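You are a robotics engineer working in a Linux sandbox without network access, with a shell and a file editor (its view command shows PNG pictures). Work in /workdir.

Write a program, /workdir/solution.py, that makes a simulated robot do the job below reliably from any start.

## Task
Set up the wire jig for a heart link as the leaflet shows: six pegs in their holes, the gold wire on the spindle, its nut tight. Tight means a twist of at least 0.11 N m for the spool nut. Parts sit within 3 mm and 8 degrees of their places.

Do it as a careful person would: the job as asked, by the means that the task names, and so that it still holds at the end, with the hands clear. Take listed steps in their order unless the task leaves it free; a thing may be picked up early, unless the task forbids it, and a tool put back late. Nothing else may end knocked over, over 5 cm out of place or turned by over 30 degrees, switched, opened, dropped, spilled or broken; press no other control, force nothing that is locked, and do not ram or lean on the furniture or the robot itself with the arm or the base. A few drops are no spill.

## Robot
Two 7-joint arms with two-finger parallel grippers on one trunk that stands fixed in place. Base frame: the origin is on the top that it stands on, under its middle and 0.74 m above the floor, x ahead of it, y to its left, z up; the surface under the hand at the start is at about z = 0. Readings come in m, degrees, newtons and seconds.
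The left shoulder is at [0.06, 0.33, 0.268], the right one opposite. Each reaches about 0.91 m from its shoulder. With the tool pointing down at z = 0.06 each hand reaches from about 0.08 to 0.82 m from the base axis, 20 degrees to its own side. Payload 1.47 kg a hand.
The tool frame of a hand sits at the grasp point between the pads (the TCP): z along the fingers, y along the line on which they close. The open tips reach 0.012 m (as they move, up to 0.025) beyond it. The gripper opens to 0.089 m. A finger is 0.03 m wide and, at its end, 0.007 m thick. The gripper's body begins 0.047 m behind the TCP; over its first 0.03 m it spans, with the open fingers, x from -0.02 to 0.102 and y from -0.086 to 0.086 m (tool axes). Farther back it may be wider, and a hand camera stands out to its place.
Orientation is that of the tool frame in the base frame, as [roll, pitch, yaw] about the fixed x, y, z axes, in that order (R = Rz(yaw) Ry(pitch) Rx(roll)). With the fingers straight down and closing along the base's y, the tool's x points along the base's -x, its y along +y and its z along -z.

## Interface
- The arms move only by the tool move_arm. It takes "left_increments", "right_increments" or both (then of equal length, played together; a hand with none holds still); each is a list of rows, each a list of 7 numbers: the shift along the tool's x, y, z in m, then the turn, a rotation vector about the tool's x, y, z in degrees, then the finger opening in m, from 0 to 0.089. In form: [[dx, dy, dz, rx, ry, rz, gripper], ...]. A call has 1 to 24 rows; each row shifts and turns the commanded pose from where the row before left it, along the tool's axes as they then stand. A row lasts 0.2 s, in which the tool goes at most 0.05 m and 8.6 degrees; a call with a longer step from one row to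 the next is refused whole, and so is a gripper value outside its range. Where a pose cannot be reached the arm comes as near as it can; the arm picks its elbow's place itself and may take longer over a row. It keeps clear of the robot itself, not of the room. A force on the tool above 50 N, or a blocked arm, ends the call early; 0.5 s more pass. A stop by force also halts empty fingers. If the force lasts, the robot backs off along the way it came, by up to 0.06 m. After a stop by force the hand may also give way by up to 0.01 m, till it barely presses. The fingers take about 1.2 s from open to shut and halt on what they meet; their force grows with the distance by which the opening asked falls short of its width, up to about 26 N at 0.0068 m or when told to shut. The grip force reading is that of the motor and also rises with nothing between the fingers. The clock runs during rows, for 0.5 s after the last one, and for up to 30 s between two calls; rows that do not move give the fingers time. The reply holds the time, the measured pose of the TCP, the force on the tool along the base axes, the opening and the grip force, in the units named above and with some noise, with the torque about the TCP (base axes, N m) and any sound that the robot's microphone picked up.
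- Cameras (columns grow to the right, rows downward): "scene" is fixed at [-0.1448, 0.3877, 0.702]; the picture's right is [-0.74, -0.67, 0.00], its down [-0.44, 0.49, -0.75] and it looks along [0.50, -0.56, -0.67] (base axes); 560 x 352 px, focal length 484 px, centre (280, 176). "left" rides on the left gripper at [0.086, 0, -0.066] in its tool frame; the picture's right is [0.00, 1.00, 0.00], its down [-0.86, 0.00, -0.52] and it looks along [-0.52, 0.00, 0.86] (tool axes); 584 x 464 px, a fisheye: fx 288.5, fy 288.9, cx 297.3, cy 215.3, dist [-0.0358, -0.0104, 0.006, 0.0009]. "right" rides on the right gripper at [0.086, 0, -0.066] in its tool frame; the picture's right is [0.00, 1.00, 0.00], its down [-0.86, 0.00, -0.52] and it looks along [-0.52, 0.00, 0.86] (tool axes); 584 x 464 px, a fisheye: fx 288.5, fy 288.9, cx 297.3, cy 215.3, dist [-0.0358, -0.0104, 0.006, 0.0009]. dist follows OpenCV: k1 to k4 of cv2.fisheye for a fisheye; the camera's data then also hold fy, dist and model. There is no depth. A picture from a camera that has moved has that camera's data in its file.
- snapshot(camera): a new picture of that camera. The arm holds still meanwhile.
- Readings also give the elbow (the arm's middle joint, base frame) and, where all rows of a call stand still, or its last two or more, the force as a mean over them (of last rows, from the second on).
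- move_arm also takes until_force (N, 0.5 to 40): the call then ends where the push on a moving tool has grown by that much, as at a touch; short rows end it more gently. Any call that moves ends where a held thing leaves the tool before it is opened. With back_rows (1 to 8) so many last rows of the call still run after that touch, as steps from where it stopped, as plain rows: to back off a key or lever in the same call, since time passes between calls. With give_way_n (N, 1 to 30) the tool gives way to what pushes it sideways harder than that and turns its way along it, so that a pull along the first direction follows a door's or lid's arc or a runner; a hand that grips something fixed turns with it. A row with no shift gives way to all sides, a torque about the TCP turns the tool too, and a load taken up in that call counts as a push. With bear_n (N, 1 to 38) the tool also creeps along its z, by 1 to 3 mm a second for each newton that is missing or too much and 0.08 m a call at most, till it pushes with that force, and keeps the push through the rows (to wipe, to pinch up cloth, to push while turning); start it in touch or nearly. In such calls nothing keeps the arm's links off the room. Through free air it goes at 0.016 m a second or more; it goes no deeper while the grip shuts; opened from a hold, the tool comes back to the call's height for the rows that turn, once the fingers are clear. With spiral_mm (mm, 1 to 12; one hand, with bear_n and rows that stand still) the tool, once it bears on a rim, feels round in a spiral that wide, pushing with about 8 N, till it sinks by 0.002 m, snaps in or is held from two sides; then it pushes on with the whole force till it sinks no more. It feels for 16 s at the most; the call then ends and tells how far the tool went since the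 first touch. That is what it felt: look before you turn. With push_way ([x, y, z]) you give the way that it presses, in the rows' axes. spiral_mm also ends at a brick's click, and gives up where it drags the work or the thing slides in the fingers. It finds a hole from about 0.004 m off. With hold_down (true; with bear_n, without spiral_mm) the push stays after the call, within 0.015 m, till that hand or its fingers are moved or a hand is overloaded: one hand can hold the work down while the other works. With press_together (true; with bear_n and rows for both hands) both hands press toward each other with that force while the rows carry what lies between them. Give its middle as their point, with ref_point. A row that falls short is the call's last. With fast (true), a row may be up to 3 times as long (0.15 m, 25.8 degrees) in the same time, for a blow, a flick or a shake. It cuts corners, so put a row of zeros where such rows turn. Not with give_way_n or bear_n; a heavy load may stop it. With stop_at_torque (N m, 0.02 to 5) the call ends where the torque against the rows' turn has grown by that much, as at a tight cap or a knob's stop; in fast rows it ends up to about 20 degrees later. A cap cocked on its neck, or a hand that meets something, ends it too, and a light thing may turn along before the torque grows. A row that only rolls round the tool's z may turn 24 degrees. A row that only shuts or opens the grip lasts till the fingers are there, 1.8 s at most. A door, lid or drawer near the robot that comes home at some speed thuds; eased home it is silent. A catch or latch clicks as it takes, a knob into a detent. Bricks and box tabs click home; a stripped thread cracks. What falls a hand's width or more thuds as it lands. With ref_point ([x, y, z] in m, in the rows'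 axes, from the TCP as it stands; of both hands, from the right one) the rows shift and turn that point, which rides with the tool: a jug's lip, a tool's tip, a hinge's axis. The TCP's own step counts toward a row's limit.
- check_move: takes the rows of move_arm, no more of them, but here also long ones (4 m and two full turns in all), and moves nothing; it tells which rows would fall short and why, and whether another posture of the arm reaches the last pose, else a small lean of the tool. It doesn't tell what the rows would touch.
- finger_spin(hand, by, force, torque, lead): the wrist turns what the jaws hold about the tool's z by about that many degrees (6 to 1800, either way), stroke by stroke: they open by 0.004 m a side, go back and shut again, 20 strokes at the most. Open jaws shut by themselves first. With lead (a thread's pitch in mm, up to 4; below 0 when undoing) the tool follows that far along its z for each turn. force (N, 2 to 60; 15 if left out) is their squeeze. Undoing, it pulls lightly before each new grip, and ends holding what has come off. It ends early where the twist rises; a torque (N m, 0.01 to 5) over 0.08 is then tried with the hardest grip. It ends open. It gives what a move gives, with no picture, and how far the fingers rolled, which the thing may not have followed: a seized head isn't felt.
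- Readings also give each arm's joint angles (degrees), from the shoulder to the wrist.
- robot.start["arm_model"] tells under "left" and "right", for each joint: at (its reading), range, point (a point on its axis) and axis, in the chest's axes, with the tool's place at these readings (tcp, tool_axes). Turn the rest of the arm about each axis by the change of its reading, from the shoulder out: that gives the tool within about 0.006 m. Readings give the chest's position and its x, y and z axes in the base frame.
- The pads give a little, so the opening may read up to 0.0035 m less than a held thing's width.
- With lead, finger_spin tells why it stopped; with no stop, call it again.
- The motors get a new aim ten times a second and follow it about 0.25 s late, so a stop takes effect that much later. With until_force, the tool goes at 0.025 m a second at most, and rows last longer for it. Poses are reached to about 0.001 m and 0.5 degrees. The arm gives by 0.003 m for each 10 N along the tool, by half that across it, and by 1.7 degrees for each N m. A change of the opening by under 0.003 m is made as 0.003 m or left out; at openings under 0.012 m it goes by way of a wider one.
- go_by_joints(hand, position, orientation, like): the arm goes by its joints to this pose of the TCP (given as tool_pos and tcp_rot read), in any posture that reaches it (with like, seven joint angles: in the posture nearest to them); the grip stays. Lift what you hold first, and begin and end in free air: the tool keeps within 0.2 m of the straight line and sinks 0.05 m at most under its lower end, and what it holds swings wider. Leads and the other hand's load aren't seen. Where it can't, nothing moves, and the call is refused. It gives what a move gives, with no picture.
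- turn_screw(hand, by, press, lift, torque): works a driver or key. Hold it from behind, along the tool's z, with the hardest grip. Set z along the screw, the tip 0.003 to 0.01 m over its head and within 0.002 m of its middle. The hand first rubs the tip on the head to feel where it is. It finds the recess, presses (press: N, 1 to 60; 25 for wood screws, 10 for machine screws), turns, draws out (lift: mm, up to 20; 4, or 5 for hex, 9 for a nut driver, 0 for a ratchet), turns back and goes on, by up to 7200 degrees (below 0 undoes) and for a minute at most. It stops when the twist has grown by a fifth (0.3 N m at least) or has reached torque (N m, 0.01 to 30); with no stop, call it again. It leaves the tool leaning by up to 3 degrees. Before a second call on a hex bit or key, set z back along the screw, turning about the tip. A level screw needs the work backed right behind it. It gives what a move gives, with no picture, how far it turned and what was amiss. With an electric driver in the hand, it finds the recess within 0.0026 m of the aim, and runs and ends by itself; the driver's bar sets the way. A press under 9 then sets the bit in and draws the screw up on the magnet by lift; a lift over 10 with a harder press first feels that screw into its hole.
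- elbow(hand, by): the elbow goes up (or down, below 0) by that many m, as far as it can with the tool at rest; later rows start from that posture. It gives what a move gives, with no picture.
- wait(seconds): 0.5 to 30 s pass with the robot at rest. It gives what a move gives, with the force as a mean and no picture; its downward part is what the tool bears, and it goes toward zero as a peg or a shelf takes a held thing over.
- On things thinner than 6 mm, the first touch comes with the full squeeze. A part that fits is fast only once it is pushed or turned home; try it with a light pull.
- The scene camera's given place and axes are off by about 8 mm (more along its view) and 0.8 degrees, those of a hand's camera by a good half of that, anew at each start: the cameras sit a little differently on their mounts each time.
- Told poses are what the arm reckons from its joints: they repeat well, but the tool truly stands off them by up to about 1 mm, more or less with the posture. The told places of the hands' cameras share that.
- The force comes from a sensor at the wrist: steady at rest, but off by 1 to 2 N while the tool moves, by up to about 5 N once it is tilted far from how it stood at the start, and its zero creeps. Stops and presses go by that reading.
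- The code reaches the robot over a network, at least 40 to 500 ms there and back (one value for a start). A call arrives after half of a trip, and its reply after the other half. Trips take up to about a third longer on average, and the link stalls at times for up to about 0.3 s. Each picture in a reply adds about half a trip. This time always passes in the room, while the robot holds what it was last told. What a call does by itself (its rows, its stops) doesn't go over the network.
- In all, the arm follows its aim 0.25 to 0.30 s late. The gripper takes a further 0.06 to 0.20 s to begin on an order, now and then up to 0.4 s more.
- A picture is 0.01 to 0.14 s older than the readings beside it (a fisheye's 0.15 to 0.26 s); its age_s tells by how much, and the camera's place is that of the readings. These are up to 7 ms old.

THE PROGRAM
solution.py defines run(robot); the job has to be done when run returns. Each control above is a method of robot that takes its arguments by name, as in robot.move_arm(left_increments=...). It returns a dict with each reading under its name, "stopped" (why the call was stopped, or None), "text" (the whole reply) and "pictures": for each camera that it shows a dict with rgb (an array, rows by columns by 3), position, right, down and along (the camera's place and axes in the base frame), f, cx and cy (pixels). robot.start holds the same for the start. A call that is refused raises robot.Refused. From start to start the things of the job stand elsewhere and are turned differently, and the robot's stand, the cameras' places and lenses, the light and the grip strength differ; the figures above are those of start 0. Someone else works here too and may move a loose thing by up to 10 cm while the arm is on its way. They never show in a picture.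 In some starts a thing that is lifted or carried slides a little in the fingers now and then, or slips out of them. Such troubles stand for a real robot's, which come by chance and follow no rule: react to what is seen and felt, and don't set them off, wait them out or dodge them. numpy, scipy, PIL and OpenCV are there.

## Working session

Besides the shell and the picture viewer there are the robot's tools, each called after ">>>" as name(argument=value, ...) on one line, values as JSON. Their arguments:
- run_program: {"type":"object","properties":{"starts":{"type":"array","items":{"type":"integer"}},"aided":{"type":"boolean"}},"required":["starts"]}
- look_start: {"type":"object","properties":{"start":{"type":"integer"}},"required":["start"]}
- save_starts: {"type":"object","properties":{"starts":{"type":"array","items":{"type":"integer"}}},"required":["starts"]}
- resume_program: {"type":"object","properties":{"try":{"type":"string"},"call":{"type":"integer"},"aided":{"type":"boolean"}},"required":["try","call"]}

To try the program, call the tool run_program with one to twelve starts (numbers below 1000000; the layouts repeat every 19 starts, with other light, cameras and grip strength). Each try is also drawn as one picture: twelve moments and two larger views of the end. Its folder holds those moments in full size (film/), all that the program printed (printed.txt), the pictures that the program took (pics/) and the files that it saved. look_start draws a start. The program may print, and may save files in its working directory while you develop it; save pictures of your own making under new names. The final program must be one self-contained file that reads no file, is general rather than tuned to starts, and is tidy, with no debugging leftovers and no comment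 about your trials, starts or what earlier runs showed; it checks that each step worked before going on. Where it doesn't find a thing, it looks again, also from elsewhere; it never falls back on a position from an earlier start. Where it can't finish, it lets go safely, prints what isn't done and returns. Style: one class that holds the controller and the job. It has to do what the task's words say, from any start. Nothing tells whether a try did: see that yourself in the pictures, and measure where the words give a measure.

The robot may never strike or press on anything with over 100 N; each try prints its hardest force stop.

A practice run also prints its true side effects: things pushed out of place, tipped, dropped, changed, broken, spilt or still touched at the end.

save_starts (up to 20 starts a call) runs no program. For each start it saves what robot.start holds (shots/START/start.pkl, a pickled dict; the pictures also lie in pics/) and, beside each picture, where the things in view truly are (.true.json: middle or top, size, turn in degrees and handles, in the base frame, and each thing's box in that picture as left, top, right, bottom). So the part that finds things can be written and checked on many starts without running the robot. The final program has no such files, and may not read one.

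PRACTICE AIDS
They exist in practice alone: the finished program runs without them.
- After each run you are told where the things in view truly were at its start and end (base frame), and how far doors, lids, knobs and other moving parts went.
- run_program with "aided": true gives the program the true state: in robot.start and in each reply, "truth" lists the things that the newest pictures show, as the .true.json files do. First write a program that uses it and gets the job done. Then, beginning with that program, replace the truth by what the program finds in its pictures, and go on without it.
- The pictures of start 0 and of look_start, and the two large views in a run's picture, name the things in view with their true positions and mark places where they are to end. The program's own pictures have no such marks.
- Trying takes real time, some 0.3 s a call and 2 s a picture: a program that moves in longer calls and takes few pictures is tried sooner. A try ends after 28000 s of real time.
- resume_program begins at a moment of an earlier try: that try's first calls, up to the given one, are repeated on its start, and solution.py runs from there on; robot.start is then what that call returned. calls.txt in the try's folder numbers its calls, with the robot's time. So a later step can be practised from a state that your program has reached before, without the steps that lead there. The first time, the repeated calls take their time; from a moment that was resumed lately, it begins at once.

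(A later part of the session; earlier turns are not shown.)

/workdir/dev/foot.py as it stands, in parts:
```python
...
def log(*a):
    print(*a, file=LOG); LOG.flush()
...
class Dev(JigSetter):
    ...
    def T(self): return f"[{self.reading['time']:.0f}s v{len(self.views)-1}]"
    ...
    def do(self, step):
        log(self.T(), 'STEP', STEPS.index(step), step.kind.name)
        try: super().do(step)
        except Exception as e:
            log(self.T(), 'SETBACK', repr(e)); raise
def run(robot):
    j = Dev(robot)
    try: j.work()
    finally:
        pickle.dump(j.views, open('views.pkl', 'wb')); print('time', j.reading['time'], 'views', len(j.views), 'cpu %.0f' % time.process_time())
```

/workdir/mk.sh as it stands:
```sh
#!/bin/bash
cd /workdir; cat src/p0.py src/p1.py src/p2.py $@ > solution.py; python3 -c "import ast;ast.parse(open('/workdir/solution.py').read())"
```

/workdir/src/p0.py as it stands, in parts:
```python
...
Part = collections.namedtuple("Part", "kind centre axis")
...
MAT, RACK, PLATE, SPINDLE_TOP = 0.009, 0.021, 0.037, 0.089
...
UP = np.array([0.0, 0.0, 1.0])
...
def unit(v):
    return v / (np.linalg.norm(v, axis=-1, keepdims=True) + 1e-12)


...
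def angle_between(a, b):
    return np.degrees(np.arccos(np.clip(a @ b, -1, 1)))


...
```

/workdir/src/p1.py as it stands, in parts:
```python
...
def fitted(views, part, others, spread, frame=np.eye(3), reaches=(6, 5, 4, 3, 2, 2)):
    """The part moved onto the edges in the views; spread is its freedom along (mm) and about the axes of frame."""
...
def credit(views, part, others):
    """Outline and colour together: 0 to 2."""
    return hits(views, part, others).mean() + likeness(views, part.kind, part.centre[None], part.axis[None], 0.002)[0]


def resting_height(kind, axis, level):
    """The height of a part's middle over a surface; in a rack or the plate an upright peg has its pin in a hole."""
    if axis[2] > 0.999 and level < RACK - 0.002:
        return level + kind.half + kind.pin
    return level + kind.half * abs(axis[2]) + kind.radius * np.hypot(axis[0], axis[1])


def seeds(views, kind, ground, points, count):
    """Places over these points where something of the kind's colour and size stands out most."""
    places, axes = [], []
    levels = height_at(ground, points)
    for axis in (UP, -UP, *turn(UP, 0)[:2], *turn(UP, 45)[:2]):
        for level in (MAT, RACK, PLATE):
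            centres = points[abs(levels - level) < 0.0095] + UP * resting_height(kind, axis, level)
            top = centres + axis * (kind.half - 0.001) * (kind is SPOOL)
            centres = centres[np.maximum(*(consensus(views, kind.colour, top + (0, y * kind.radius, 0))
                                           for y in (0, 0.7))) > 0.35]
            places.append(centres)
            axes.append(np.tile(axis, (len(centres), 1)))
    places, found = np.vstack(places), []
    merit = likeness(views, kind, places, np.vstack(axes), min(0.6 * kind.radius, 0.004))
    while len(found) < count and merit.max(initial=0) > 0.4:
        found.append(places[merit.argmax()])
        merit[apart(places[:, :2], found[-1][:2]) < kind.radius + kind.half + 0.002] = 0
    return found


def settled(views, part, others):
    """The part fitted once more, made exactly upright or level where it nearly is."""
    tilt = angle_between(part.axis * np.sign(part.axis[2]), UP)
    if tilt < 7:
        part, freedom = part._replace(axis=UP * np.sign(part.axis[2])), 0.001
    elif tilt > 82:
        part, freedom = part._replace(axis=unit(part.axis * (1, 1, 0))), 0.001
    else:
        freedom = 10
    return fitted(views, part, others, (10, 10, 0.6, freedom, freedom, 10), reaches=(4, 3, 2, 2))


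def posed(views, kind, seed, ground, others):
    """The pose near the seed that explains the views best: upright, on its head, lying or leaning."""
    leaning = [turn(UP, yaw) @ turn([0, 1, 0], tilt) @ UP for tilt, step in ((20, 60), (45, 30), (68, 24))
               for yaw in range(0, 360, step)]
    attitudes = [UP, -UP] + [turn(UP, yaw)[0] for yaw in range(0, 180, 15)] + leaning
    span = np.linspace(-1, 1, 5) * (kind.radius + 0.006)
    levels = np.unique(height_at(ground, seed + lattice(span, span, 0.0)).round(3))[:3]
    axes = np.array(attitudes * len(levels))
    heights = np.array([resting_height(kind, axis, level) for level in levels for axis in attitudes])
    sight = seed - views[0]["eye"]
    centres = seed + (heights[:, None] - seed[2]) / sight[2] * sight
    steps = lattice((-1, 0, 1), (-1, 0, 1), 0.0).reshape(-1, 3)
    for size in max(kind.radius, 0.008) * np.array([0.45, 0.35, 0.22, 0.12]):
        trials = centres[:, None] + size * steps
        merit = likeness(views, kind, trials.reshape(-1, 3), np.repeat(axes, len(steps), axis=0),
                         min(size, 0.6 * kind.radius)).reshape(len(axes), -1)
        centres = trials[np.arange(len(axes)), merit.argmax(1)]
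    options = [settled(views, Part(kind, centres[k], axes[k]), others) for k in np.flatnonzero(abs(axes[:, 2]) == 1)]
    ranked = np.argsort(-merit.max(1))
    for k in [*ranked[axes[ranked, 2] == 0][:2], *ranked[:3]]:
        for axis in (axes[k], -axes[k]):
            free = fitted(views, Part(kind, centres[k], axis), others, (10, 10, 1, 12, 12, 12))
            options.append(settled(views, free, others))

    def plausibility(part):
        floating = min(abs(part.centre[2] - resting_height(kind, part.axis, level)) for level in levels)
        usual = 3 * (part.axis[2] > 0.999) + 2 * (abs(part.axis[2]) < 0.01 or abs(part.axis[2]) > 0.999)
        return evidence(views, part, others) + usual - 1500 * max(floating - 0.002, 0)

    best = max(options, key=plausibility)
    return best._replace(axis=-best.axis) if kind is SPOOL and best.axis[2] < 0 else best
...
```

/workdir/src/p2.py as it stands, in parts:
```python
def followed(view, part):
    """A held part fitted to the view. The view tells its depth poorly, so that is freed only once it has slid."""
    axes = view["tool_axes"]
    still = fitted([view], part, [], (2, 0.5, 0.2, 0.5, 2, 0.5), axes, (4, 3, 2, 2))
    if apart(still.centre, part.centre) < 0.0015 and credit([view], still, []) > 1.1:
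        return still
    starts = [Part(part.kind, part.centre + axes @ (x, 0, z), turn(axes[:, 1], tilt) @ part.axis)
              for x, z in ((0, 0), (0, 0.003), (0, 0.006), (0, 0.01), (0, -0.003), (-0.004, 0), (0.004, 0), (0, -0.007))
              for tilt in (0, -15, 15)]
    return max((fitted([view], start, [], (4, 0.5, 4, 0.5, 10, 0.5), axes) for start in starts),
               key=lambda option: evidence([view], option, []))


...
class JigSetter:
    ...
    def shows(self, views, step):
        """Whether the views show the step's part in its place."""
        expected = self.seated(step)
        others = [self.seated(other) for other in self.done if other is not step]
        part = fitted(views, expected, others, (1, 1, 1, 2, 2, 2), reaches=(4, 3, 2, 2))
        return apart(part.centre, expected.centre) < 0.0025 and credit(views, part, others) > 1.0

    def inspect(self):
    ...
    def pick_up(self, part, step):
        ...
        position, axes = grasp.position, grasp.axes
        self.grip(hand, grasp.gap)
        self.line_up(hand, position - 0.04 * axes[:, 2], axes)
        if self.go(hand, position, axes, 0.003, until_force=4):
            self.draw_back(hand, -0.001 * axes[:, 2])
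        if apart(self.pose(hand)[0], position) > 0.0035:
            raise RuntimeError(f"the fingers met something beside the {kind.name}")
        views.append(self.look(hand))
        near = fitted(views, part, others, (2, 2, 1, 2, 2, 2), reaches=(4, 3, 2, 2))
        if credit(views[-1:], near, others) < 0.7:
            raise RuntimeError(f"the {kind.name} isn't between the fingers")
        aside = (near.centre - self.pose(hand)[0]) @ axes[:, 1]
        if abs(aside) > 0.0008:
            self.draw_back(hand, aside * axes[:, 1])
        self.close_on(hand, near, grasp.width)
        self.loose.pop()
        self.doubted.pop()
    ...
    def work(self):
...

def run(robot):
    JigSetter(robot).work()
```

View /workdir/a.png

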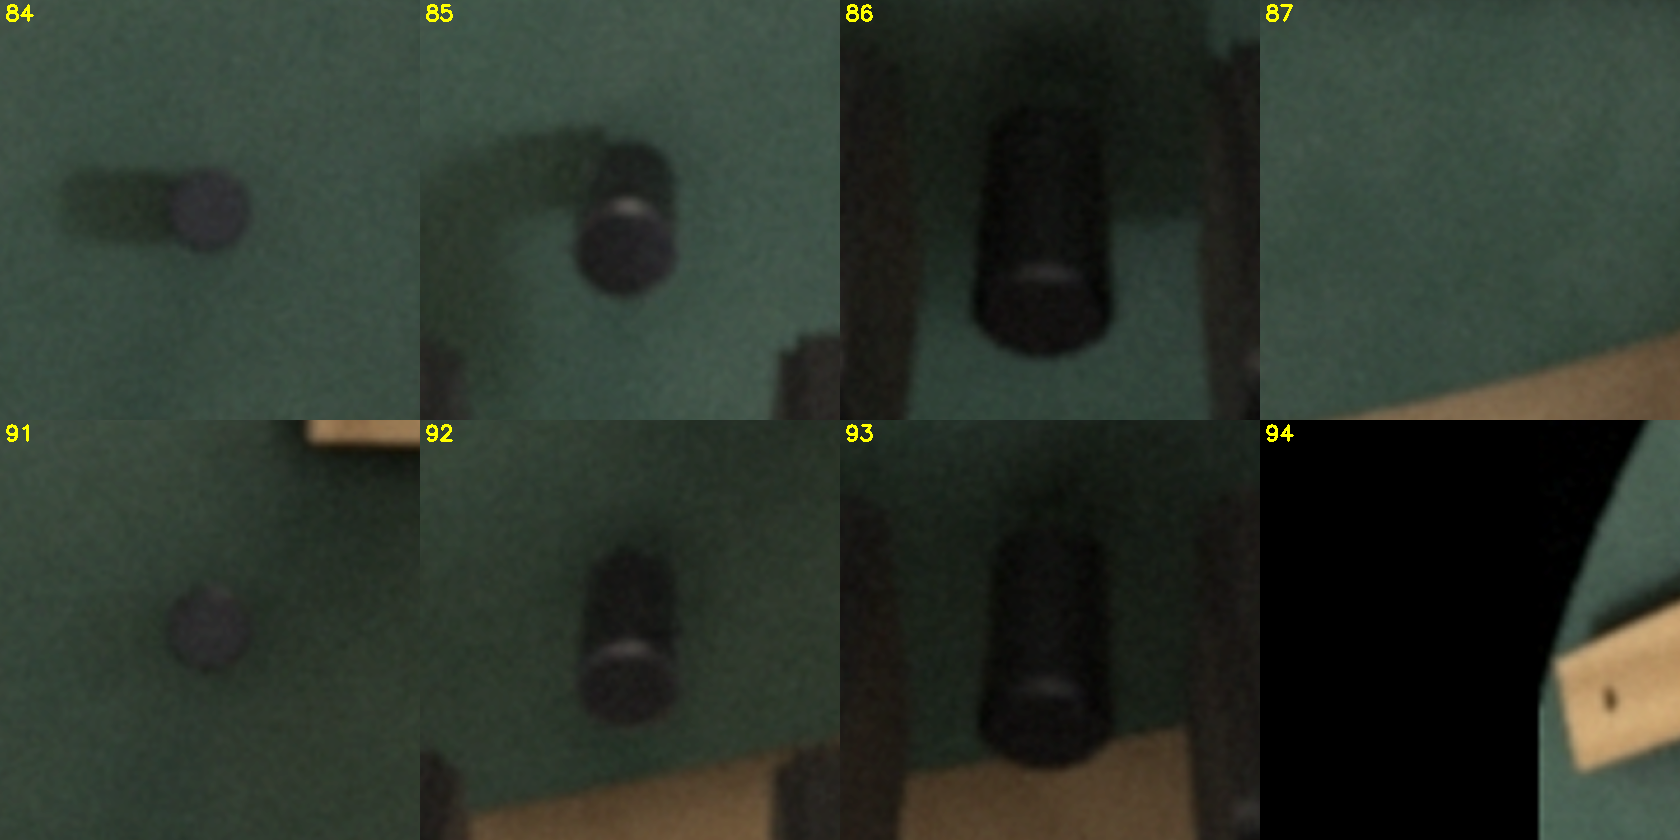

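```bash
cd /workdir && python3 - <<'E'
s=open('src/p1.py').read()
old=s[s.index("def resting_height"):s.index("def seeds")]
s=s.replace(old,'''def resting_height(kind, axis, level):
    """The height of a part's middle over a surface; in a rack or the plate an upright peg has its pin in a hole."""
    if axis[2] > 0.999 and level > RACK - 0.002:
        return level + kind.half
    return level + max(radius * np.hypot(axis[0], axis[1]) - min(low * axis[2], high * axis[2])
                       for radius, low, high in kind.cylinders)


''')
old=s[s.index("def settled"):s.index("def posed")]
s=s.replace(old,'''def settled(views, part, others, levels):
    """The part fitted once more; where it is nearly upright or level on one of the levels, it is made exactly so."""
    tilt = angle_between(part.axis * np.sign(part.axis[2]), UP)
    if 7 < tilt < 82:
        return fitted(views, part, others, (10, 10, 0.6, 10, 10, 10), reaches=(4, 3, 2, 2))
    axis = unit(part.axis * ((0, 0, 1) if tilt < 45 else (1, 1, 0)))
    height = min((resting_height(part.kind, axis, level) for level in levels), key=lambda z: abs(z - part.centre[2]))
    centre = np.r_[part.centre[:2], height if abs(height - part.centre[2]) < 0.004 else part.centre[2]]
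    return fitted(views, Part(part.kind, centre, axis), others, (10, 10, 0.1, 0.001, 0.001, 10), reaches=(4, 3, 2, 2))


''')
s=s.replace('''    options = [settled(views, Part(kind, centres[k], axes[k]), others) for k in np.flatnonzero(abs(axes[:, 2]) == 1)]
''','''    options = [settled(views, Part(kind, centres[k], axes[k]), others, levels)
               for k in np.flatnonzero(abs(axes[:, 2]) == 1)]
''').replace("options.append(settled(views, free, others))","options.append(settled(views, free, others, levels))")
open('src/p1.py','w').write(s)
s=open('src/p2.py').read()
s=s.replace("near = fitted(views, part, others, (2, 2, 1, 2, 2, 2), reaches=(4, 3, 2, 2))","near = fitted(views, part, others, (2, 2, 0.1, 0.1, 0.1, 2), reaches=(4, 3, 2, 2))")
s=s.replace("(2, 0.5, 0.2, 0.5, 2, 0.5), axes","(2, 0.5, 0.05, 0.5, 0.5, 0.5), axes")
s=s.replace("credit(views, part, others) > 1.0\n","credit(views, part, others) > 1.12\n")
open('src/p2.py','w').write(s)
s=open('dev/foot.py').read()
s=s.replace('''            log(self.T(), 'SETBACK', repr(e)); raise''','''            log(self.T(), 'SETBACK', repr(e)); self.stats.append(str(e))
            if self.stats[-2:] == [str(e)] * 2 and 'left the tool' not in str(e): raise SystemError('repeat')
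            raise''').replace('''    try: j.work()
''','''    try: j.work()
    except SystemError: print('GAVE UP')
''')
s=s.replace('''def run(robot):''','''_print = print
def print(*a, **k):
    if 'file' not in k: a = [str(x).replace('Looking again, as', '-').replace('; the commanded pose is now the measured one', '').replace('fell short: stopped in ', '')[:110] for x in a]
    _print(*a, **k)
def run(robot):''')
open('dev/foot.py','w').write(s)
E
./mk.sh dev/foot.py
```

```text
(no output)
```

>>> run_program(starts=[0,3,4,5,7,8,11,14], aided=true)

```text
start 0: the program crashed; ended at 1178 s after 823 calls; force stops 0; side effects: wj nut is still touched; picture: runs/011_start0/film.png
truly, at the start (base frame, m): large peg middle [0.235, 0.001, 0.022], turned -156.0 degrees; large peg middle [0.417, -0.067, 0.022], turned -140.0 degrees; slim peg middle [0.32, 0.115, 0.03], turned -90.0 degrees; slim peg middle [0.24, 0.17, 0.03], turned -90.0 degrees; medium peg middle [0.364, 0.159, 0.025], turned 45.0 degrees; medium peg middle [0.357, 0.104, 0.025], turned -18.0 degrees; jig spool middle [0.331, -0.279, 0.029], turned -52.0 degrees; spool nut middle [0.152, -0.336, 0.017], turned 31.0 degrees; wire jig middle [0.285, -0.13, 0.049], turned -90.0 degrees; leaflet middle [0.569, -0.152, 0.133], turned -91.0 degrees; work board middle [0.3, -0.13, 0.011], turned -90.0 degrees
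truly, at the end (base frame, m): large peg middle [0.299, -0.112, 0.04], turned 101.0 degrees; large peg middle [0.299, -0.084, 0.04], turned -155.0 degrees; slim peg middle [0.271, -0.084, 0.046], turned -99.0 degrees; slim peg middle [0.271, -0.112, 0.046], turned 106.0 degrees; medium peg middle [0.243, -0.098, 0.043], turned 150.0 degrees; medium peg middle [0.327, -0.098, 0.043], turned -92.0 degrees; jig spool middle [0.286, -0.192, 0.057], turned -67.0 degrees; spool nut middle [0.152, -0.336, 0.017], turned 31.0 degrees; wire jig middle [0.285, -0.13, 0.049], turned -90.0 degrees; work board middle [0.3, -0.13, 0.011], turned -90.0 degrees; leaflet middle [0.569, -0.152, 0.133], turned -91.0 degrees
- the large peg doesn't go on.
- the left arm row 8 (left hand): the held thing left the tool.
- the slim peg has to be laid down where it can be taken better.
- the right arm fell short: out of reach.
- the right arm fell short: out of reach.
- the right arm fell short: out of reach.
time 1177.5 views 147 cpu 152
Traceback (most recent call last):
  File "solution.py", line 1223, in run
    try: j.work()
         ~~~~~~^^
  File "solution.py", line 1130, in work
    self.clear_hands()
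    ~~~~~~~~~~~~~~~~^^
  File "solution.py", line 1107, in clear_hands
    self.put_down(hand)
    ~~~~~~~~~~~~~^^^^^^
  File "solution.py", line 992, in put_down
    self.travel(hand, position, axes)
    ~~~~~~~~~~~^^^^^^^^^^^^^^^^^^^^^^
  File "solution.py", line 759, in travel
    self.go(hand, place, place_axes)
    ~~~~~~~^^^^^^^^^^^^^^^^^^^^^^^^^
  File "solution.py", line 730, in go
    raise RuntimeError(f"the {hand} arm fell short: {self.reading['stopped'] or 'out of reach'}")
RuntimeError: the right arm fell short: out of reach

start 3: the program ran to its end; ended at 649 s after 469 calls; force stops 0; side effects: none; picture: runs/011_start3/film.png
truly, at the start (base frame, m): large peg middle [0.393, 0.166, 0.022], turned 82.0 degrees; large peg middle [0.395, 0.088, 0.022], turned 102.0 degrees; slim peg middle [0.32, 0.215, 0.03], turned -90.0 degrees; slim peg middle [0.24, 0.27, 0.03], turned -90.0 degrees; medium peg middle [0.271, 0.23, 0.025], turned 124.0 degrees; medium peg middle [0.367, 0.288, 0.025], turned -80.0 degrees; jig spool middle [0.371, -0.209, 0.029], turned -80.0 degrees; spool nut middle [0.23, -0.287, 0.017], turned -117.0 degrees; leaflet middle [0.569, -0.044, 0.133], turned -90.0 degrees; wire jig middle [0.285, -0.03, 0.049], turned -90.0 degrees; work board middle [0.3, -0.03, 0.011], turned -90.0 degrees
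truly, at the end (base frame, m): slim peg middle [0.291, 0.087, 0.013], turned -8.0 degrees; medium peg middle [0.271, 0.23, 0.025], turned 124.0 degrees; medium peg middle [0.367, 0.288, 0.025], turned -80.0 degrees; jig spool middle [0.371, -0.209, 0.029], turned -80.0 degrees; spool nut middle [0.23, -0.287, 0.017], turned -117.0 degrees; wire jig middle [0.285, -0.03, 0.049], turned -90.0 degrees
- the large peg doesn't go on.
- the left arm row 13 (left hand): the held thing left the tool.
- no slim peg is seen.
GAVE UP
time 649.0 views 98 cpu 116

start 4: the program crashed; ended at 610 s after 383 calls; force stops 0; side effects: wj side0 is still touched; picture: runs/011_start4/film.png
truly, at the start (base frame, m): large peg middle [0.291, 0.275, 0.022], turned -143.0 degrees; large peg middle [0.269, 0.219, 0.022], turned 125.0 degrees; slim peg middle [0.32, 0.315, 0.03], turned -90.0 degrees; slim peg middle [0.24, 0.37, 0.03], turned -90.0 degrees; medium peg middle [0.395, 0.394, 0.025], turned -136.0 degrees; medium peg middle [0.373, 0.348, 0.025], turned 104.0 degrees; jig spool middle [0.408, 0.159, 0.029], turned 104.0 degrees; spool nut middle [0.153, -0.143, 0.017], turned 23.0 degrees; leaflet middle [0.566, -0.014, 0.133], turned -90.0 degrees; wire jig middle [0.285, 0.07, 0.049], turned -90.0 degrees; work board middle [0.3, 0.07, 0.011], turned -90.0 degrees
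truly, at the end (base frame, m): large peg middle [0.299, 0.116, 0.04], turned -129.0 degrees; large peg middle [0.299, 0.088, 0.04], turned 95.0 degrees; slim peg middle [0.232, 0.136, 0.107], turned 53.0 degrees; slim peg middle [0.271, 0.088, 0.046], turned 75.0 degrees; medium peg middle [0.395, 0.394, 0.025], turned -136.0 degrees; medium peg middle [0.373, 0.348, 0.025], turned 104.0 degrees; jig spool middle [0.408, 0.159, 0.029], turned 104.0 degrees; spool nut middle [0.153, -0.143, 0.017], turned 23.0 degrees; wire jig middle [0.285, 0.07, 0.049], turned -90.0 degrees; work board middle [0.3, 0.07, 0.011], turned -90.0 degrees; leaflet middle [0.566, -0.014, 0.133], turned -90.0 degrees
- the fingers didn't close on the slim peg.
- the slim peg doesn't go on.
- the right arm fell short: out of reach.
- the right arm fell short: out of reach.
- the right arm fell short: out of reach.
- the right arm fell short: out of reach.
time 609.7 views 74 cpu 79
Traceback (most recent call last):
  File "solution.py", line 1223, in run
    try: j.work()
         ~~~~~~^^
  File "solution.py", line 1130, in work
    self.clear_hands()
    ~~~~~~~~~~~~~~~~^^
  File "solution.py", line 1107, in clear_hands
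    self.put_down(hand)
    ~~~~~~~~~~~~~^^^^^^
  File "solution.py", line 992, in put_down
    self.travel(hand, position, axes)
    ~~~~~~~~~~~^^^^^^^^^^^^^^^^^^^^^^
  File "solution.py", line 759, in travel
    self.go(hand, place, place_axes)
    ~~~~~~~^^^^^^^^^^^^^^^^^^^^^^^^^
  File "solution.py", line 730, in go
    raise RuntimeError(f"the {hand} arm fell short: {self.reading['stopped'] or 'out of reach'}")
RuntimeError: the right arm fell short: out of reach

start 5: the program ran to its end; ended at 722 s after 520 calls; force stops 0; side effects: none; picture: runs/011_start5/film.png
truly, at the start (base frame, m): large peg middle [0.397, 0.059, 0.022], turned -51.0 degrees; large peg middle [0.449, -0.069, 0.022], turned -33.0 degrees; slim peg middle [0.37, 0.165, 0.03], turned -90.0 degrees; slim peg middle [0.29, 0.22, 0.03], turned -90.0 degrees; medium peg middle [0.313, 0.164, 0.025], turned -11.0 degrees; medium peg middle [0.427, 0.148, 0.025], turned 124.0 degrees; jig spool middle [0.463, -0.18, 0.029], turned 103.0 degrees; spool nut middle [0.192, -0.325, 0.012], turned -59.0 degrees; wire jig middle [0.335, -0.08, 0.049], turned -90.0 degrees; work board middle [0.35, -0.08, 0.011], turned -90.0 degrees; leaflet middle [0.615, -0.101, 0.133], turned -90.0 degrees
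truly, at the end (base frame, m): large peg middle [0.349, -0.062, 0.04], turned -127.0 degrees; large peg middle [0.349, -0.034, 0.04], turned 147.0 degrees; slim peg middle [0.321, -0.062, 0.046], turned 29.0 degrees; slim peg middle [0.321, -0.034, 0.046], turned 30.0 degrees; medium peg middle [0.377, -0.048, 0.043], turned -86.0 degrees; medium peg middle [0.293, -0.048, 0.043], turned -130.0 degrees; jig spool middle [0.335, -0.118, 0.063], turned 3.0 degrees; spool nut middle [0.192, -0.325, 0.012], turned -59.0 degrees; wire jig middle [0.335, -0.08, 0.049], turned -90.0 degrees; work board middle [0.35, -0.08, 0.011], turned -90.0 degrees
- the slim peg isn't seen in its place.
- the spool isn't seen in its place.
- no spool is seen.
GAVE UP
time 722.2 views 107 cpu 108

start 7: the program crashed; ended at 1224 s after 1440 calls; force stops 0; side effects: wj nut is still touched; picture: runs/011_start7/film.png
truly, at the start (base frame, m): large peg middle [0.392, 0.151, 0.022], turned -90.0 degrees; large peg middle [0.273, 0.24, 0.02], turned 91.0 degrees; slim peg middle [0.32, 0.265, 0.03], turned -90.0 degrees; slim peg middle [0.24, 0.32, 0.03], turned -90.0 degrees; medium peg middle [0.373, 0.368, 0.025], turned 70.0 degrees; medium peg middle [0.273, 0.353, 0.025], turned 123.0 degrees; jig spool middle [0.287, -0.15, 0.029], turned 71.0 degrees; spool nut middle [0.166, -0.234, 0.017], turned 120.0 degrees; leaflet middle [0.57, 0.02, 0.133], turned -90.0 degrees; wire jig middle [0.285, 0.02, 0.049], turned -90.0 degrees; work board middle [0.3, 0.02, 0.011], turned -90.0 degrees
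truly, at the end (base frame, m): large peg middle [0.299, 0.038, 0.04], turned -165.0 degrees; large peg middle [0.299, 0.066, 0.04], turned 78.0 degrees; medium peg middle [0.243, 0.052, 0.043], turned 175.0 degrees; jig spool middle [0.286, -0.042, 0.057], turned 56.0 degrees; spool nut middle [0.203, -0.224, 0.129], turned 129.0 degrees; wire jig middle [0.285, 0.02, 0.049], turned -90.0 degrees; work board middle [0.3, 0.02, 0.011], turned -90.0 degrees; leaflet middle [0.57, 0.02, 0.133], turned -90.0 degrees; teal t-shirt middle [0.137, -0.77, 0.022], its own corners (two of the hem, then the upper outer ends) [[0.087, -0.793, 0.003], [0.141, -0.764, 0.002], [0.17, -0.832, 0.001], [0.093, -0.655, 0.002]], the middle of its top edge [0.182, -0.735, 0.002], 22% lying open
- the large peg has to be laid down where it can be taken better.
- the spool nut has to be laid down where it can be taken better.
- the left arm fell short: out of reach.
- the left arm fell short: out of reach.
- the left arm fell short: out of reach.
- the left arm fell short: out of reach.
time 1223.4 views 114 cpu 124
Traceback (most recent call last):
  File "solution.py", line 1223, in run
    try: j.work()
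         ~~~~~~^^
  File "solution.py", line 1130, in work
    self.clear_hands()
    ~~~~~~~~~~~~~~~~^^
  File "solution.py", line 1107, in clear_hands
    self.put_down(hand)
    ~~~~~~~~~~~~~^^^^^^
  File "solution.py", line 992, in put_down
    self.travel(hand, position, axes)
    ~~~~~~~~~~~^^^^^^^^^^^^^^^^^^^^^^
  File "solution.py", line 759, in travel
    self.go(hand, place, place_axes)
    ~~~~~~~^^^^^^^^^^^^^^^^^^^^^^^^^
  File "solution.py", line 730, in go
    raise RuntimeError(f"the {hand} arm fell short: {self.reading['stopped'] or 'out of reach'}")
RuntimeError: the left arm fell short: out of reach

start 8: the program ran to its end; ended at 374 s after 219 calls; force stops 0; side effects: wj lobe0 is still touched; picture: runs/011_start8/film.png
truly, at the start (base frame, m): large peg middle [0.327, 0.014, 0.02], turned -180.0 degrees; large peg middle [0.248, 0.015, 0.022], turned -177.0 degrees; slim peg middle [0.32, 0.115, 0.03], turned -90.0 degrees; slim peg middle [0.24, 0.17, 0.03], turned -90.0 degrees; medium peg middle [0.399, 0.207, 0.025], turned 123.0 degrees; medium peg middle [0.303, 0.253, 0.025], turned -67.0 degrees; jig spool middle [0.401, -0.211, 0.029], turned 75.0 degrees; spool nut middle [0.193, -0.32, 0.017], turned -109.0 degrees; wire jig middle [0.285, -0.13, 0.049], turned -90.0 degrees; leaflet middle [0.565, -0.163, 0.133], turned -90.0 degrees; work board middle [0.3, -0.13, 0.011], turned -90.0 degrees
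truly, at the end (base frame, m): large peg middle [0.361, -0.004, 0.038], turned 1.0 degrees; large peg middle [0.299, -0.112, 0.04], turned 78.0 degrees; slim peg middle [0.32, 0.115, 0.03], turned -90.0 degrees; medium peg middle [0.399, 0.207, 0.025], turned 123.0 degrees; medium peg middle [0.303, 0.253, 0.025], turned -67.0 degrees; jig spool middle [0.401, -0.211, 0.029], turned 75.0 degrees; spool nut middle [0.193, -0.32, 0.017], turned -109.0 degrees; work board middle [0.3, -0.13, 0.011], turned -90.0 degrees; wire jig middle [0.285, -0.13, 0.049], turned -90.0 degrees; leaflet middle [0.565, -0.163, 0.133], turned -90.0 degrees
- the large peg has to be laid down where it can be taken better.
GAVE UP
time 373.9 views 45 cpu 67

start 11: the program ran to its end; ended at 1402 s after 735 calls; force stops 0; side effects: none; picture: runs/011_start11/film.png
truly, at the start (base frame, m): large peg middle [0.456, -0.163, 0.022], turned -117.0 degrees; large peg middle [0.338, 0.104, 0.02], turned 88.0 degrees; slim peg middle [0.37, 0.165, 0.03], turned -90.0 degrees; slim peg middle [0.29, 0.22, 0.03], turned -90.0 degrees; medium peg middle [0.322, 0.242, 0.025], turned -89.0 degrees; medium peg middle [0.375, 0.3, 0.025], turned -112.0 degrees; jig spool middle [0.284, -0.238, 0.029], turned 170.0 degrees; spool nut middle [0.221, -0.29, 0.017], turned -116.0 degrees; wire jig middle [0.335, -0.08, 0.049], turned -90.0 degrees; leaflet middle [0.62, -0.08, 0.133], turned -90.0 degrees; work board middle [0.35, -0.08, 0.011], turned -90.0 degrees
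truly, at the end (base frame, m): large peg middle [0.349, -0.062, 0.04], turned -27.0 degrees; large peg middle [0.349, -0.033, 0.04], turned 135.0 degrees; slim peg middle [0.321, -0.034, 0.046], turned 0.0 degrees; slim peg middle [0.321, -0.062, 0.046], turned 58.0 degrees; medium peg middle [0.293, -0.048, 0.043], turned 11.0 degrees; medium peg middle [0.377, -0.048, 0.043], turned 173.0 degrees; jig spool middle [0.336, -0.142, 0.057], turned 169.0 degrees; spool nut middle [0.335, -0.142, 0.085], turned 97.0 degrees; wire jig middle [0.335, -0.08, 0.049], turned -90.0 degrees; work board middle [0.35, -0.08, 0.011], turned -90.0 degrees
- the right arm row 4 (right hand): the held thing left the tool.
- the large peg has to be laid down where it can be taken better.
- the right arm fell short: out of reach.
The jig is set up.
time 1402.2 views 135 cpu 160

start 14: the program ran to its end; ended at 610 s after 361 calls; force stops 0; side effects: none; picture: runs/011_start14/film.png
truly, at the start (base frame, m): large peg middle [0.277, 0.068, 0.022], turned -175.0 degrees; large peg middle [0.452, 0.025, 0.022], turned -54.0 degrees; slim peg middle [0.37, 0.165, 0.03], turned -90.0 degrees; slim peg middle [0.29, 0.22, 0.03], turned -90.0 degrees; medium peg middle [0.402, 0.218, 0.025], turned 46.0 degrees; medium peg middle [0.454, 0.228, 0.025], turned -73.0 degrees; jig spool middle [0.383, -0.243, 0.029], turned -151.0 degrees; spool nut middle [0.187, -0.36, 0.009], turned 28.0 degrees; wire jig middle [0.335, -0.08, 0.049], turned -90.0 degrees; work board middle [0.35, -0.08, 0.011], turned -90.0 degrees; leaflet middle [0.62, -0.08, 0.133], turned -90.0 degrees
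truly, at the end (base frame, m): large peg middle [0.349, -0.062, 0.04], turned 110.0 degrees; large peg middle [0.349, -0.034, 0.04], turned -55.0 degrees; slim peg middle [0.321, -0.062, 0.046], turned 14.0 degrees; slim peg middle [0.32, 0.13, 0.013], turned -5.0 degrees; medium peg middle [0.402, 0.218, 0.025], turned 46.0 degrees; medium peg middle [0.454, 0.228, 0.025], turned -73.0 degrees; jig spool middle [0.383, -0.243, 0.029], turned -151.0 degrees; spool nut middle [0.187, -0.36, 0.009], turned 28.0 degrees; work board middle [0.35, -0.08, 0.011], turned -90.0 degrees; wire jig middle [0.335, -0.08, 0.049], turned -90.0 degrees; leaflet middle [0.62, -0.08, 0.133], turned -90.0 degrees
- the left arm row 7 (left hand): the held thing left the tool.
- the slim peg can't be reached.
GAVE UP
time 608.9 views 76 cpu 101
```

```bash
cd /workdir; cat > lg.sh <<'E'
#!/bin/bash
# lg.sh run [from-time] [to-time]
awk -v a=${2:-0} -v b=${3:-99999} '{ if (match($0,/^\[[0-9]+s/)) t=substr($0,2,RLENGTH-2)+0; if (t>=a && t<=b) print }' /workdir/runs/$1/log.txt | grep -v 'shows . False.*cr 0\.[0-8]' | sed -e 's/stopped in row/row/; s/the force on the tool changed.*/touch/; s/ cpu [0-9.]*$//; s/  */ /g; s/\[ /[/g; s/ \]/]/g' | cut -c1-170
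E
chmod +x lg.sh; ./lg.sh 011_start0 0 330 | grep -v '^ ' | head -48; echo; ./lg.sh 011_start0 1100 | head -40
```

```text
[33s v5] mount left [-0.7 -6.6 -2.1 2. 12.4 -0.2] jig [281. -97.1 34.2 0.4]
[66s v11] mount right [5. 1.3 -2.7 -8.3 4.3 -11.3] jig [282.1 -100.5 32.5 -0.4]
[90s v15] shows 0 False [-0.5 0.6 -1.4] t 2 cr 1.02
[90s v15] shows 1 False [-0.5 0.3 -0.6] t 2 cr 1.05
[127s v21] survey {'thorough': False} cpu 27 done [] jig [285.4 -97.6 36.8 0.3]
[127s v21] STEP 0 large peg
[158s v22] plan large peg [235. 1.3 26.9] t0 err[0. 0.3 -0.1] tt0 -> seat left rho 152 lean 0 gap 38
[164s v23] plan large peg [235.2 1.4 27.] t0 err[0.2 0.4 0.] tt0 -> seat left rho 152 lean 0 gap 38
[177s v24] close left large peg [235.4 1.3 27.] t0 err[0.4 0.4 0.] tt0 gap 22.0 local [-0.6 -0.3 20.4]
[185s v25] in_hand d [1.4 0. 0.] ang -0.2 cr 1.35 foot 80.0 err[-0.9 0.9 2.] tt1 jig [285.2 -97.4 37.2 0.5] 47
[190s v26] in_hand d [0.5 0. 0.] ang -0.3 cr 1.33 foot 43.5 err[-2. 1. 1.5] tt0 jig [285.4 -97.5 37. 0.5] 37
[194s v26] stop left [300.7 -112.3 77.3] [0.1, -0.1, 0.3] row 5 (left hand): touch
[196s v27] in_hand d [-0. 0. 0.] ang -0.3 cr 1.22 foot 38.9 err[-2. 0.6 1.9] tt0 jig [285.4 -97.5 37. 0.5] 36
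[198s v28] in_hand d [-0. 0. -0.] ang -0.1 cr 1.44 foot 42.0 err[-0.3 0.9 0.] tt0 jig [285.3 -97.7 37.2 0.5] 38
[204s v28] stop left [298.4 -111.2 67.1] [0.2, 0.3, 0.4] row 7 (left hand): touch
[205s v29] in_hand d [0.9 0. -0.7] ang -0.6 cr 1.06 foot 27.5 err[-0.8 0.5 0.5] tt0 jig [285.3 -97.7 37.2 0.5] 33
[210s v30] shows 0 True [-0.2 -0.1 0.2] t 0 cr 1.45
[210s v30] STEP 1 large peg
[219s v31] plan large peg [417.2 -65.9 27.1] t0 err[0.2 1.1 0.1] tt0 -> seat right rho 249 lean 0 gap 38
[226s v32] plan large peg [417.6 -66.5 27.] t0 err[0.6 0.5 -0.] tt0 -> seat right rho 249 lean 0 gap 38
[239s v33] close right large peg [417.5 -66.4 26.9] t0 err[0.5 0.6 -0.1] tt0 gap 21.7 local [1.2 -0.1 21.5]
[248s v34] in_hand d [-0.6 0. 1.9] ang -3.8 cr 1.12 foot 76.8 err[0.9 0.7 -0.] tt0 jig [285.8 -97.1 37. 0.3] 39
[254s v35] in_hand d [0.1 0. -0.] ang -3.9 cr 1.36 foot 43.5 err[1. 0.4 -0.5] tt4 jig [285.9 -97.3 37.2 0.3] 33
[259s v35] stop right [300.2 -83.8 77.9] [0.0, 0.1, 0.2] row 8 (right hand): touch
[260s v36] in_hand d [0. 0. 0.] ang -4.0 cr 1.48 foot 36.5 err[1.3 -0.1 -0.5] tt4 jig [285.9 -97.3 37.2 0.3] 31
[262s v37] in_hand d [0. 0. 0.] ang -4.1 cr 1.33 foot 41.8 err[0.9 -0.8 0.8] tt4 jig [285.8 -97.3 37. 0.3] 33
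[267s v37] stop right [300.4 -83.6 77.9] [0.5, 0.0, 0.0] row 5 (right hand): touch
[268s v38] in_hand d [0. 0. 0.] ang -4.2 cr 1.47 foot 37.2 err[0.8 -0.5 0.2] tt4 jig [285.8 -97.3 37. 0.3] 33
[271s v39] in_hand d [-0. 0. 0.] ang -4.3 cr 1.33 foot 42.2 err[0.5 0.1 0.2] tt4 jig [286. -97.3 37.1 0.3] 34
[276s v39] stop right [299.6 -83.7 78.2] [0.5, 0.0, 0.0] row 8 (right hand): touch
[277s v40] in_hand d [0. 0. 0.] ang -4.3 cr 1.47 foot 37.3 err[0.9 -0.2 0.3] tt4 jig [286. -97.3 37.1 0.3] 31
[280s v41] in_hand d [-0. 0. 0.] ang -4.3 cr 1.31 foot 42.2 err[0.7 -0.2 0.2] tt4 jig [286. -97.4 37.1 0.3] 33
[285s v41] stop right [300.4 -84.5 78.1] [0.3, 0.0, 0.3] row 8 (right hand): touch
[286s v42] in_hand d [-0. 0. 0.] ang -4.3 cr 1.45 foot 37.0 err[0.6 -0.7 0.] tt4 jig [286. -97.4 37.1 0.3] 32
[289s v43] in_hand d [0. 0. 0.] ang -4.3 cr 1.32 foot 41.9 err[0.4 -0.6 -0.1] tt4 jig [285.7 -97.4 37. 0.3] 34
[292s v43] stop right [300.7 -84.2 77.8] [0.0, 0.1, 0.2] row 8 (right hand): touch
[293s v44] in_hand d [-0. 0. 0.] ang -4.3 cr 1.45 foot 36.8 err[1. -0.4 -0.2] tt4 jig [285.7 -97.4 37. 0.3] 31
[296s v45] in_hand d [-0. 0. 0.] ang -4.3 cr 1.37 foot 42.1 err[1.3 -0.3 0.1] tt4 jig [286. -97.3 37.3 0.3] 33
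[299s v45] stop right [299.9 -83.7 78.2] [0.1, 0.2, 0.2] row 6 (right hand): touch
[300s v46] in_hand d [0. 0. 0.] ang -4.3 cr 1.43 foot 37.4 err[1.2 -0.3 0.4] tt4 jig [286. -97.3 37.3 0.3] 31
[301s v46] SETBACK RuntimeError("the large peg doesn't go on")

[1104s v141] stop right [286.3 -190.8 79.7] [0.0, 0.1, 0.3] row 11 (right hand): touch
[1105s v142] in_hand d [-0.2 0. -0.] ang 0.4 cr 1.69 foot 36.8 err[0.2 0.3 -0.5] tt0 jig [285.6 -97.6 36.8 0.3] 19
[1110s v143] shows 6 True [0.2 -0.5 -0.3] t 0 cr 1.74
[1110s v143] STEP 7 spool nut
 no reach right [158.7 -344.7 38.4] 308 45
 no reach right [160.6 -343.3 38.4] 323 45
 no reach right [159.4 -345.9 39.8] 309 45
 no reach right [161.6 -344.3 39.8] 323 45
 no reach right [158.7 -344.7 38.4] 308 45
 no reach right [158. -336.9 40.1] 184 -30
 no reach right [157.9 -335.9 40.1] 198 -30
 no reach right [157.9 -337.9 40.1] 170 -30
 no reach left [157.5 -336. 39.] 277 -10
 no reach right [160.6 -343.3 38.4] 323 45
 no reach right [160.6 -330.5 38.4] 45 45
 no reach right [156.9 -347. 39.8] 295 45
 no reach right [162. -341.4 38.4] 336 45
 no reach left [156.9 -334.2 40.1] 127 30
 no reach right [161. -348.7 35.4] 310 60
 no reach right [157.5 -334.9 40.1] 213 -30
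 no reach right [157.5 -338.8 40.1] 155 -30
 no reach right [157.7 -350. 35.4] 297 60
 no reach right [159. -336.9 41.8] 184 -30
 no reach right [159.4 -345.9 39.8] 309 45
 no reach right [158.7 -329. 38.4] 59 45
 no reach left [157.6 -336.9 39.] 262 -10
 no reach right [158.9 -335.6 41.8] 198 -30
 no reach right [158.9 -338.1 41.8] 170 -30
[1126s v144] plan spool nut [154.2 -336.9 16.5] t0 err[2.2 -0.9 -0.5] tt0 -> move right rho 184 lean -30 gap 43
 no reach right [157.3 -336.1 40.1] 184 -30
 no reach right [157.1 -337.1 40.1] 169 -30
 no reach right [157.9 -344. 38.4] 308 45
 no reach right [159.8 -329.7 38.4] 45 45
 no reach right [157.1 -335.2 40.1] 198 -30
 no reach right [159.8 -342.5 38.4] 322 45
 no reach right [156.7 -338.1 40.1] 155 -30
 no reach right [157.9 -328.3 38.4] 59 45
 no reach right [158.3 -336.1 41.8] 184 -30
 no reach right [158.1 -337.4 41.8] 169 -30
 no reach right [156.7 -334.2 40.1] 213 -30
```

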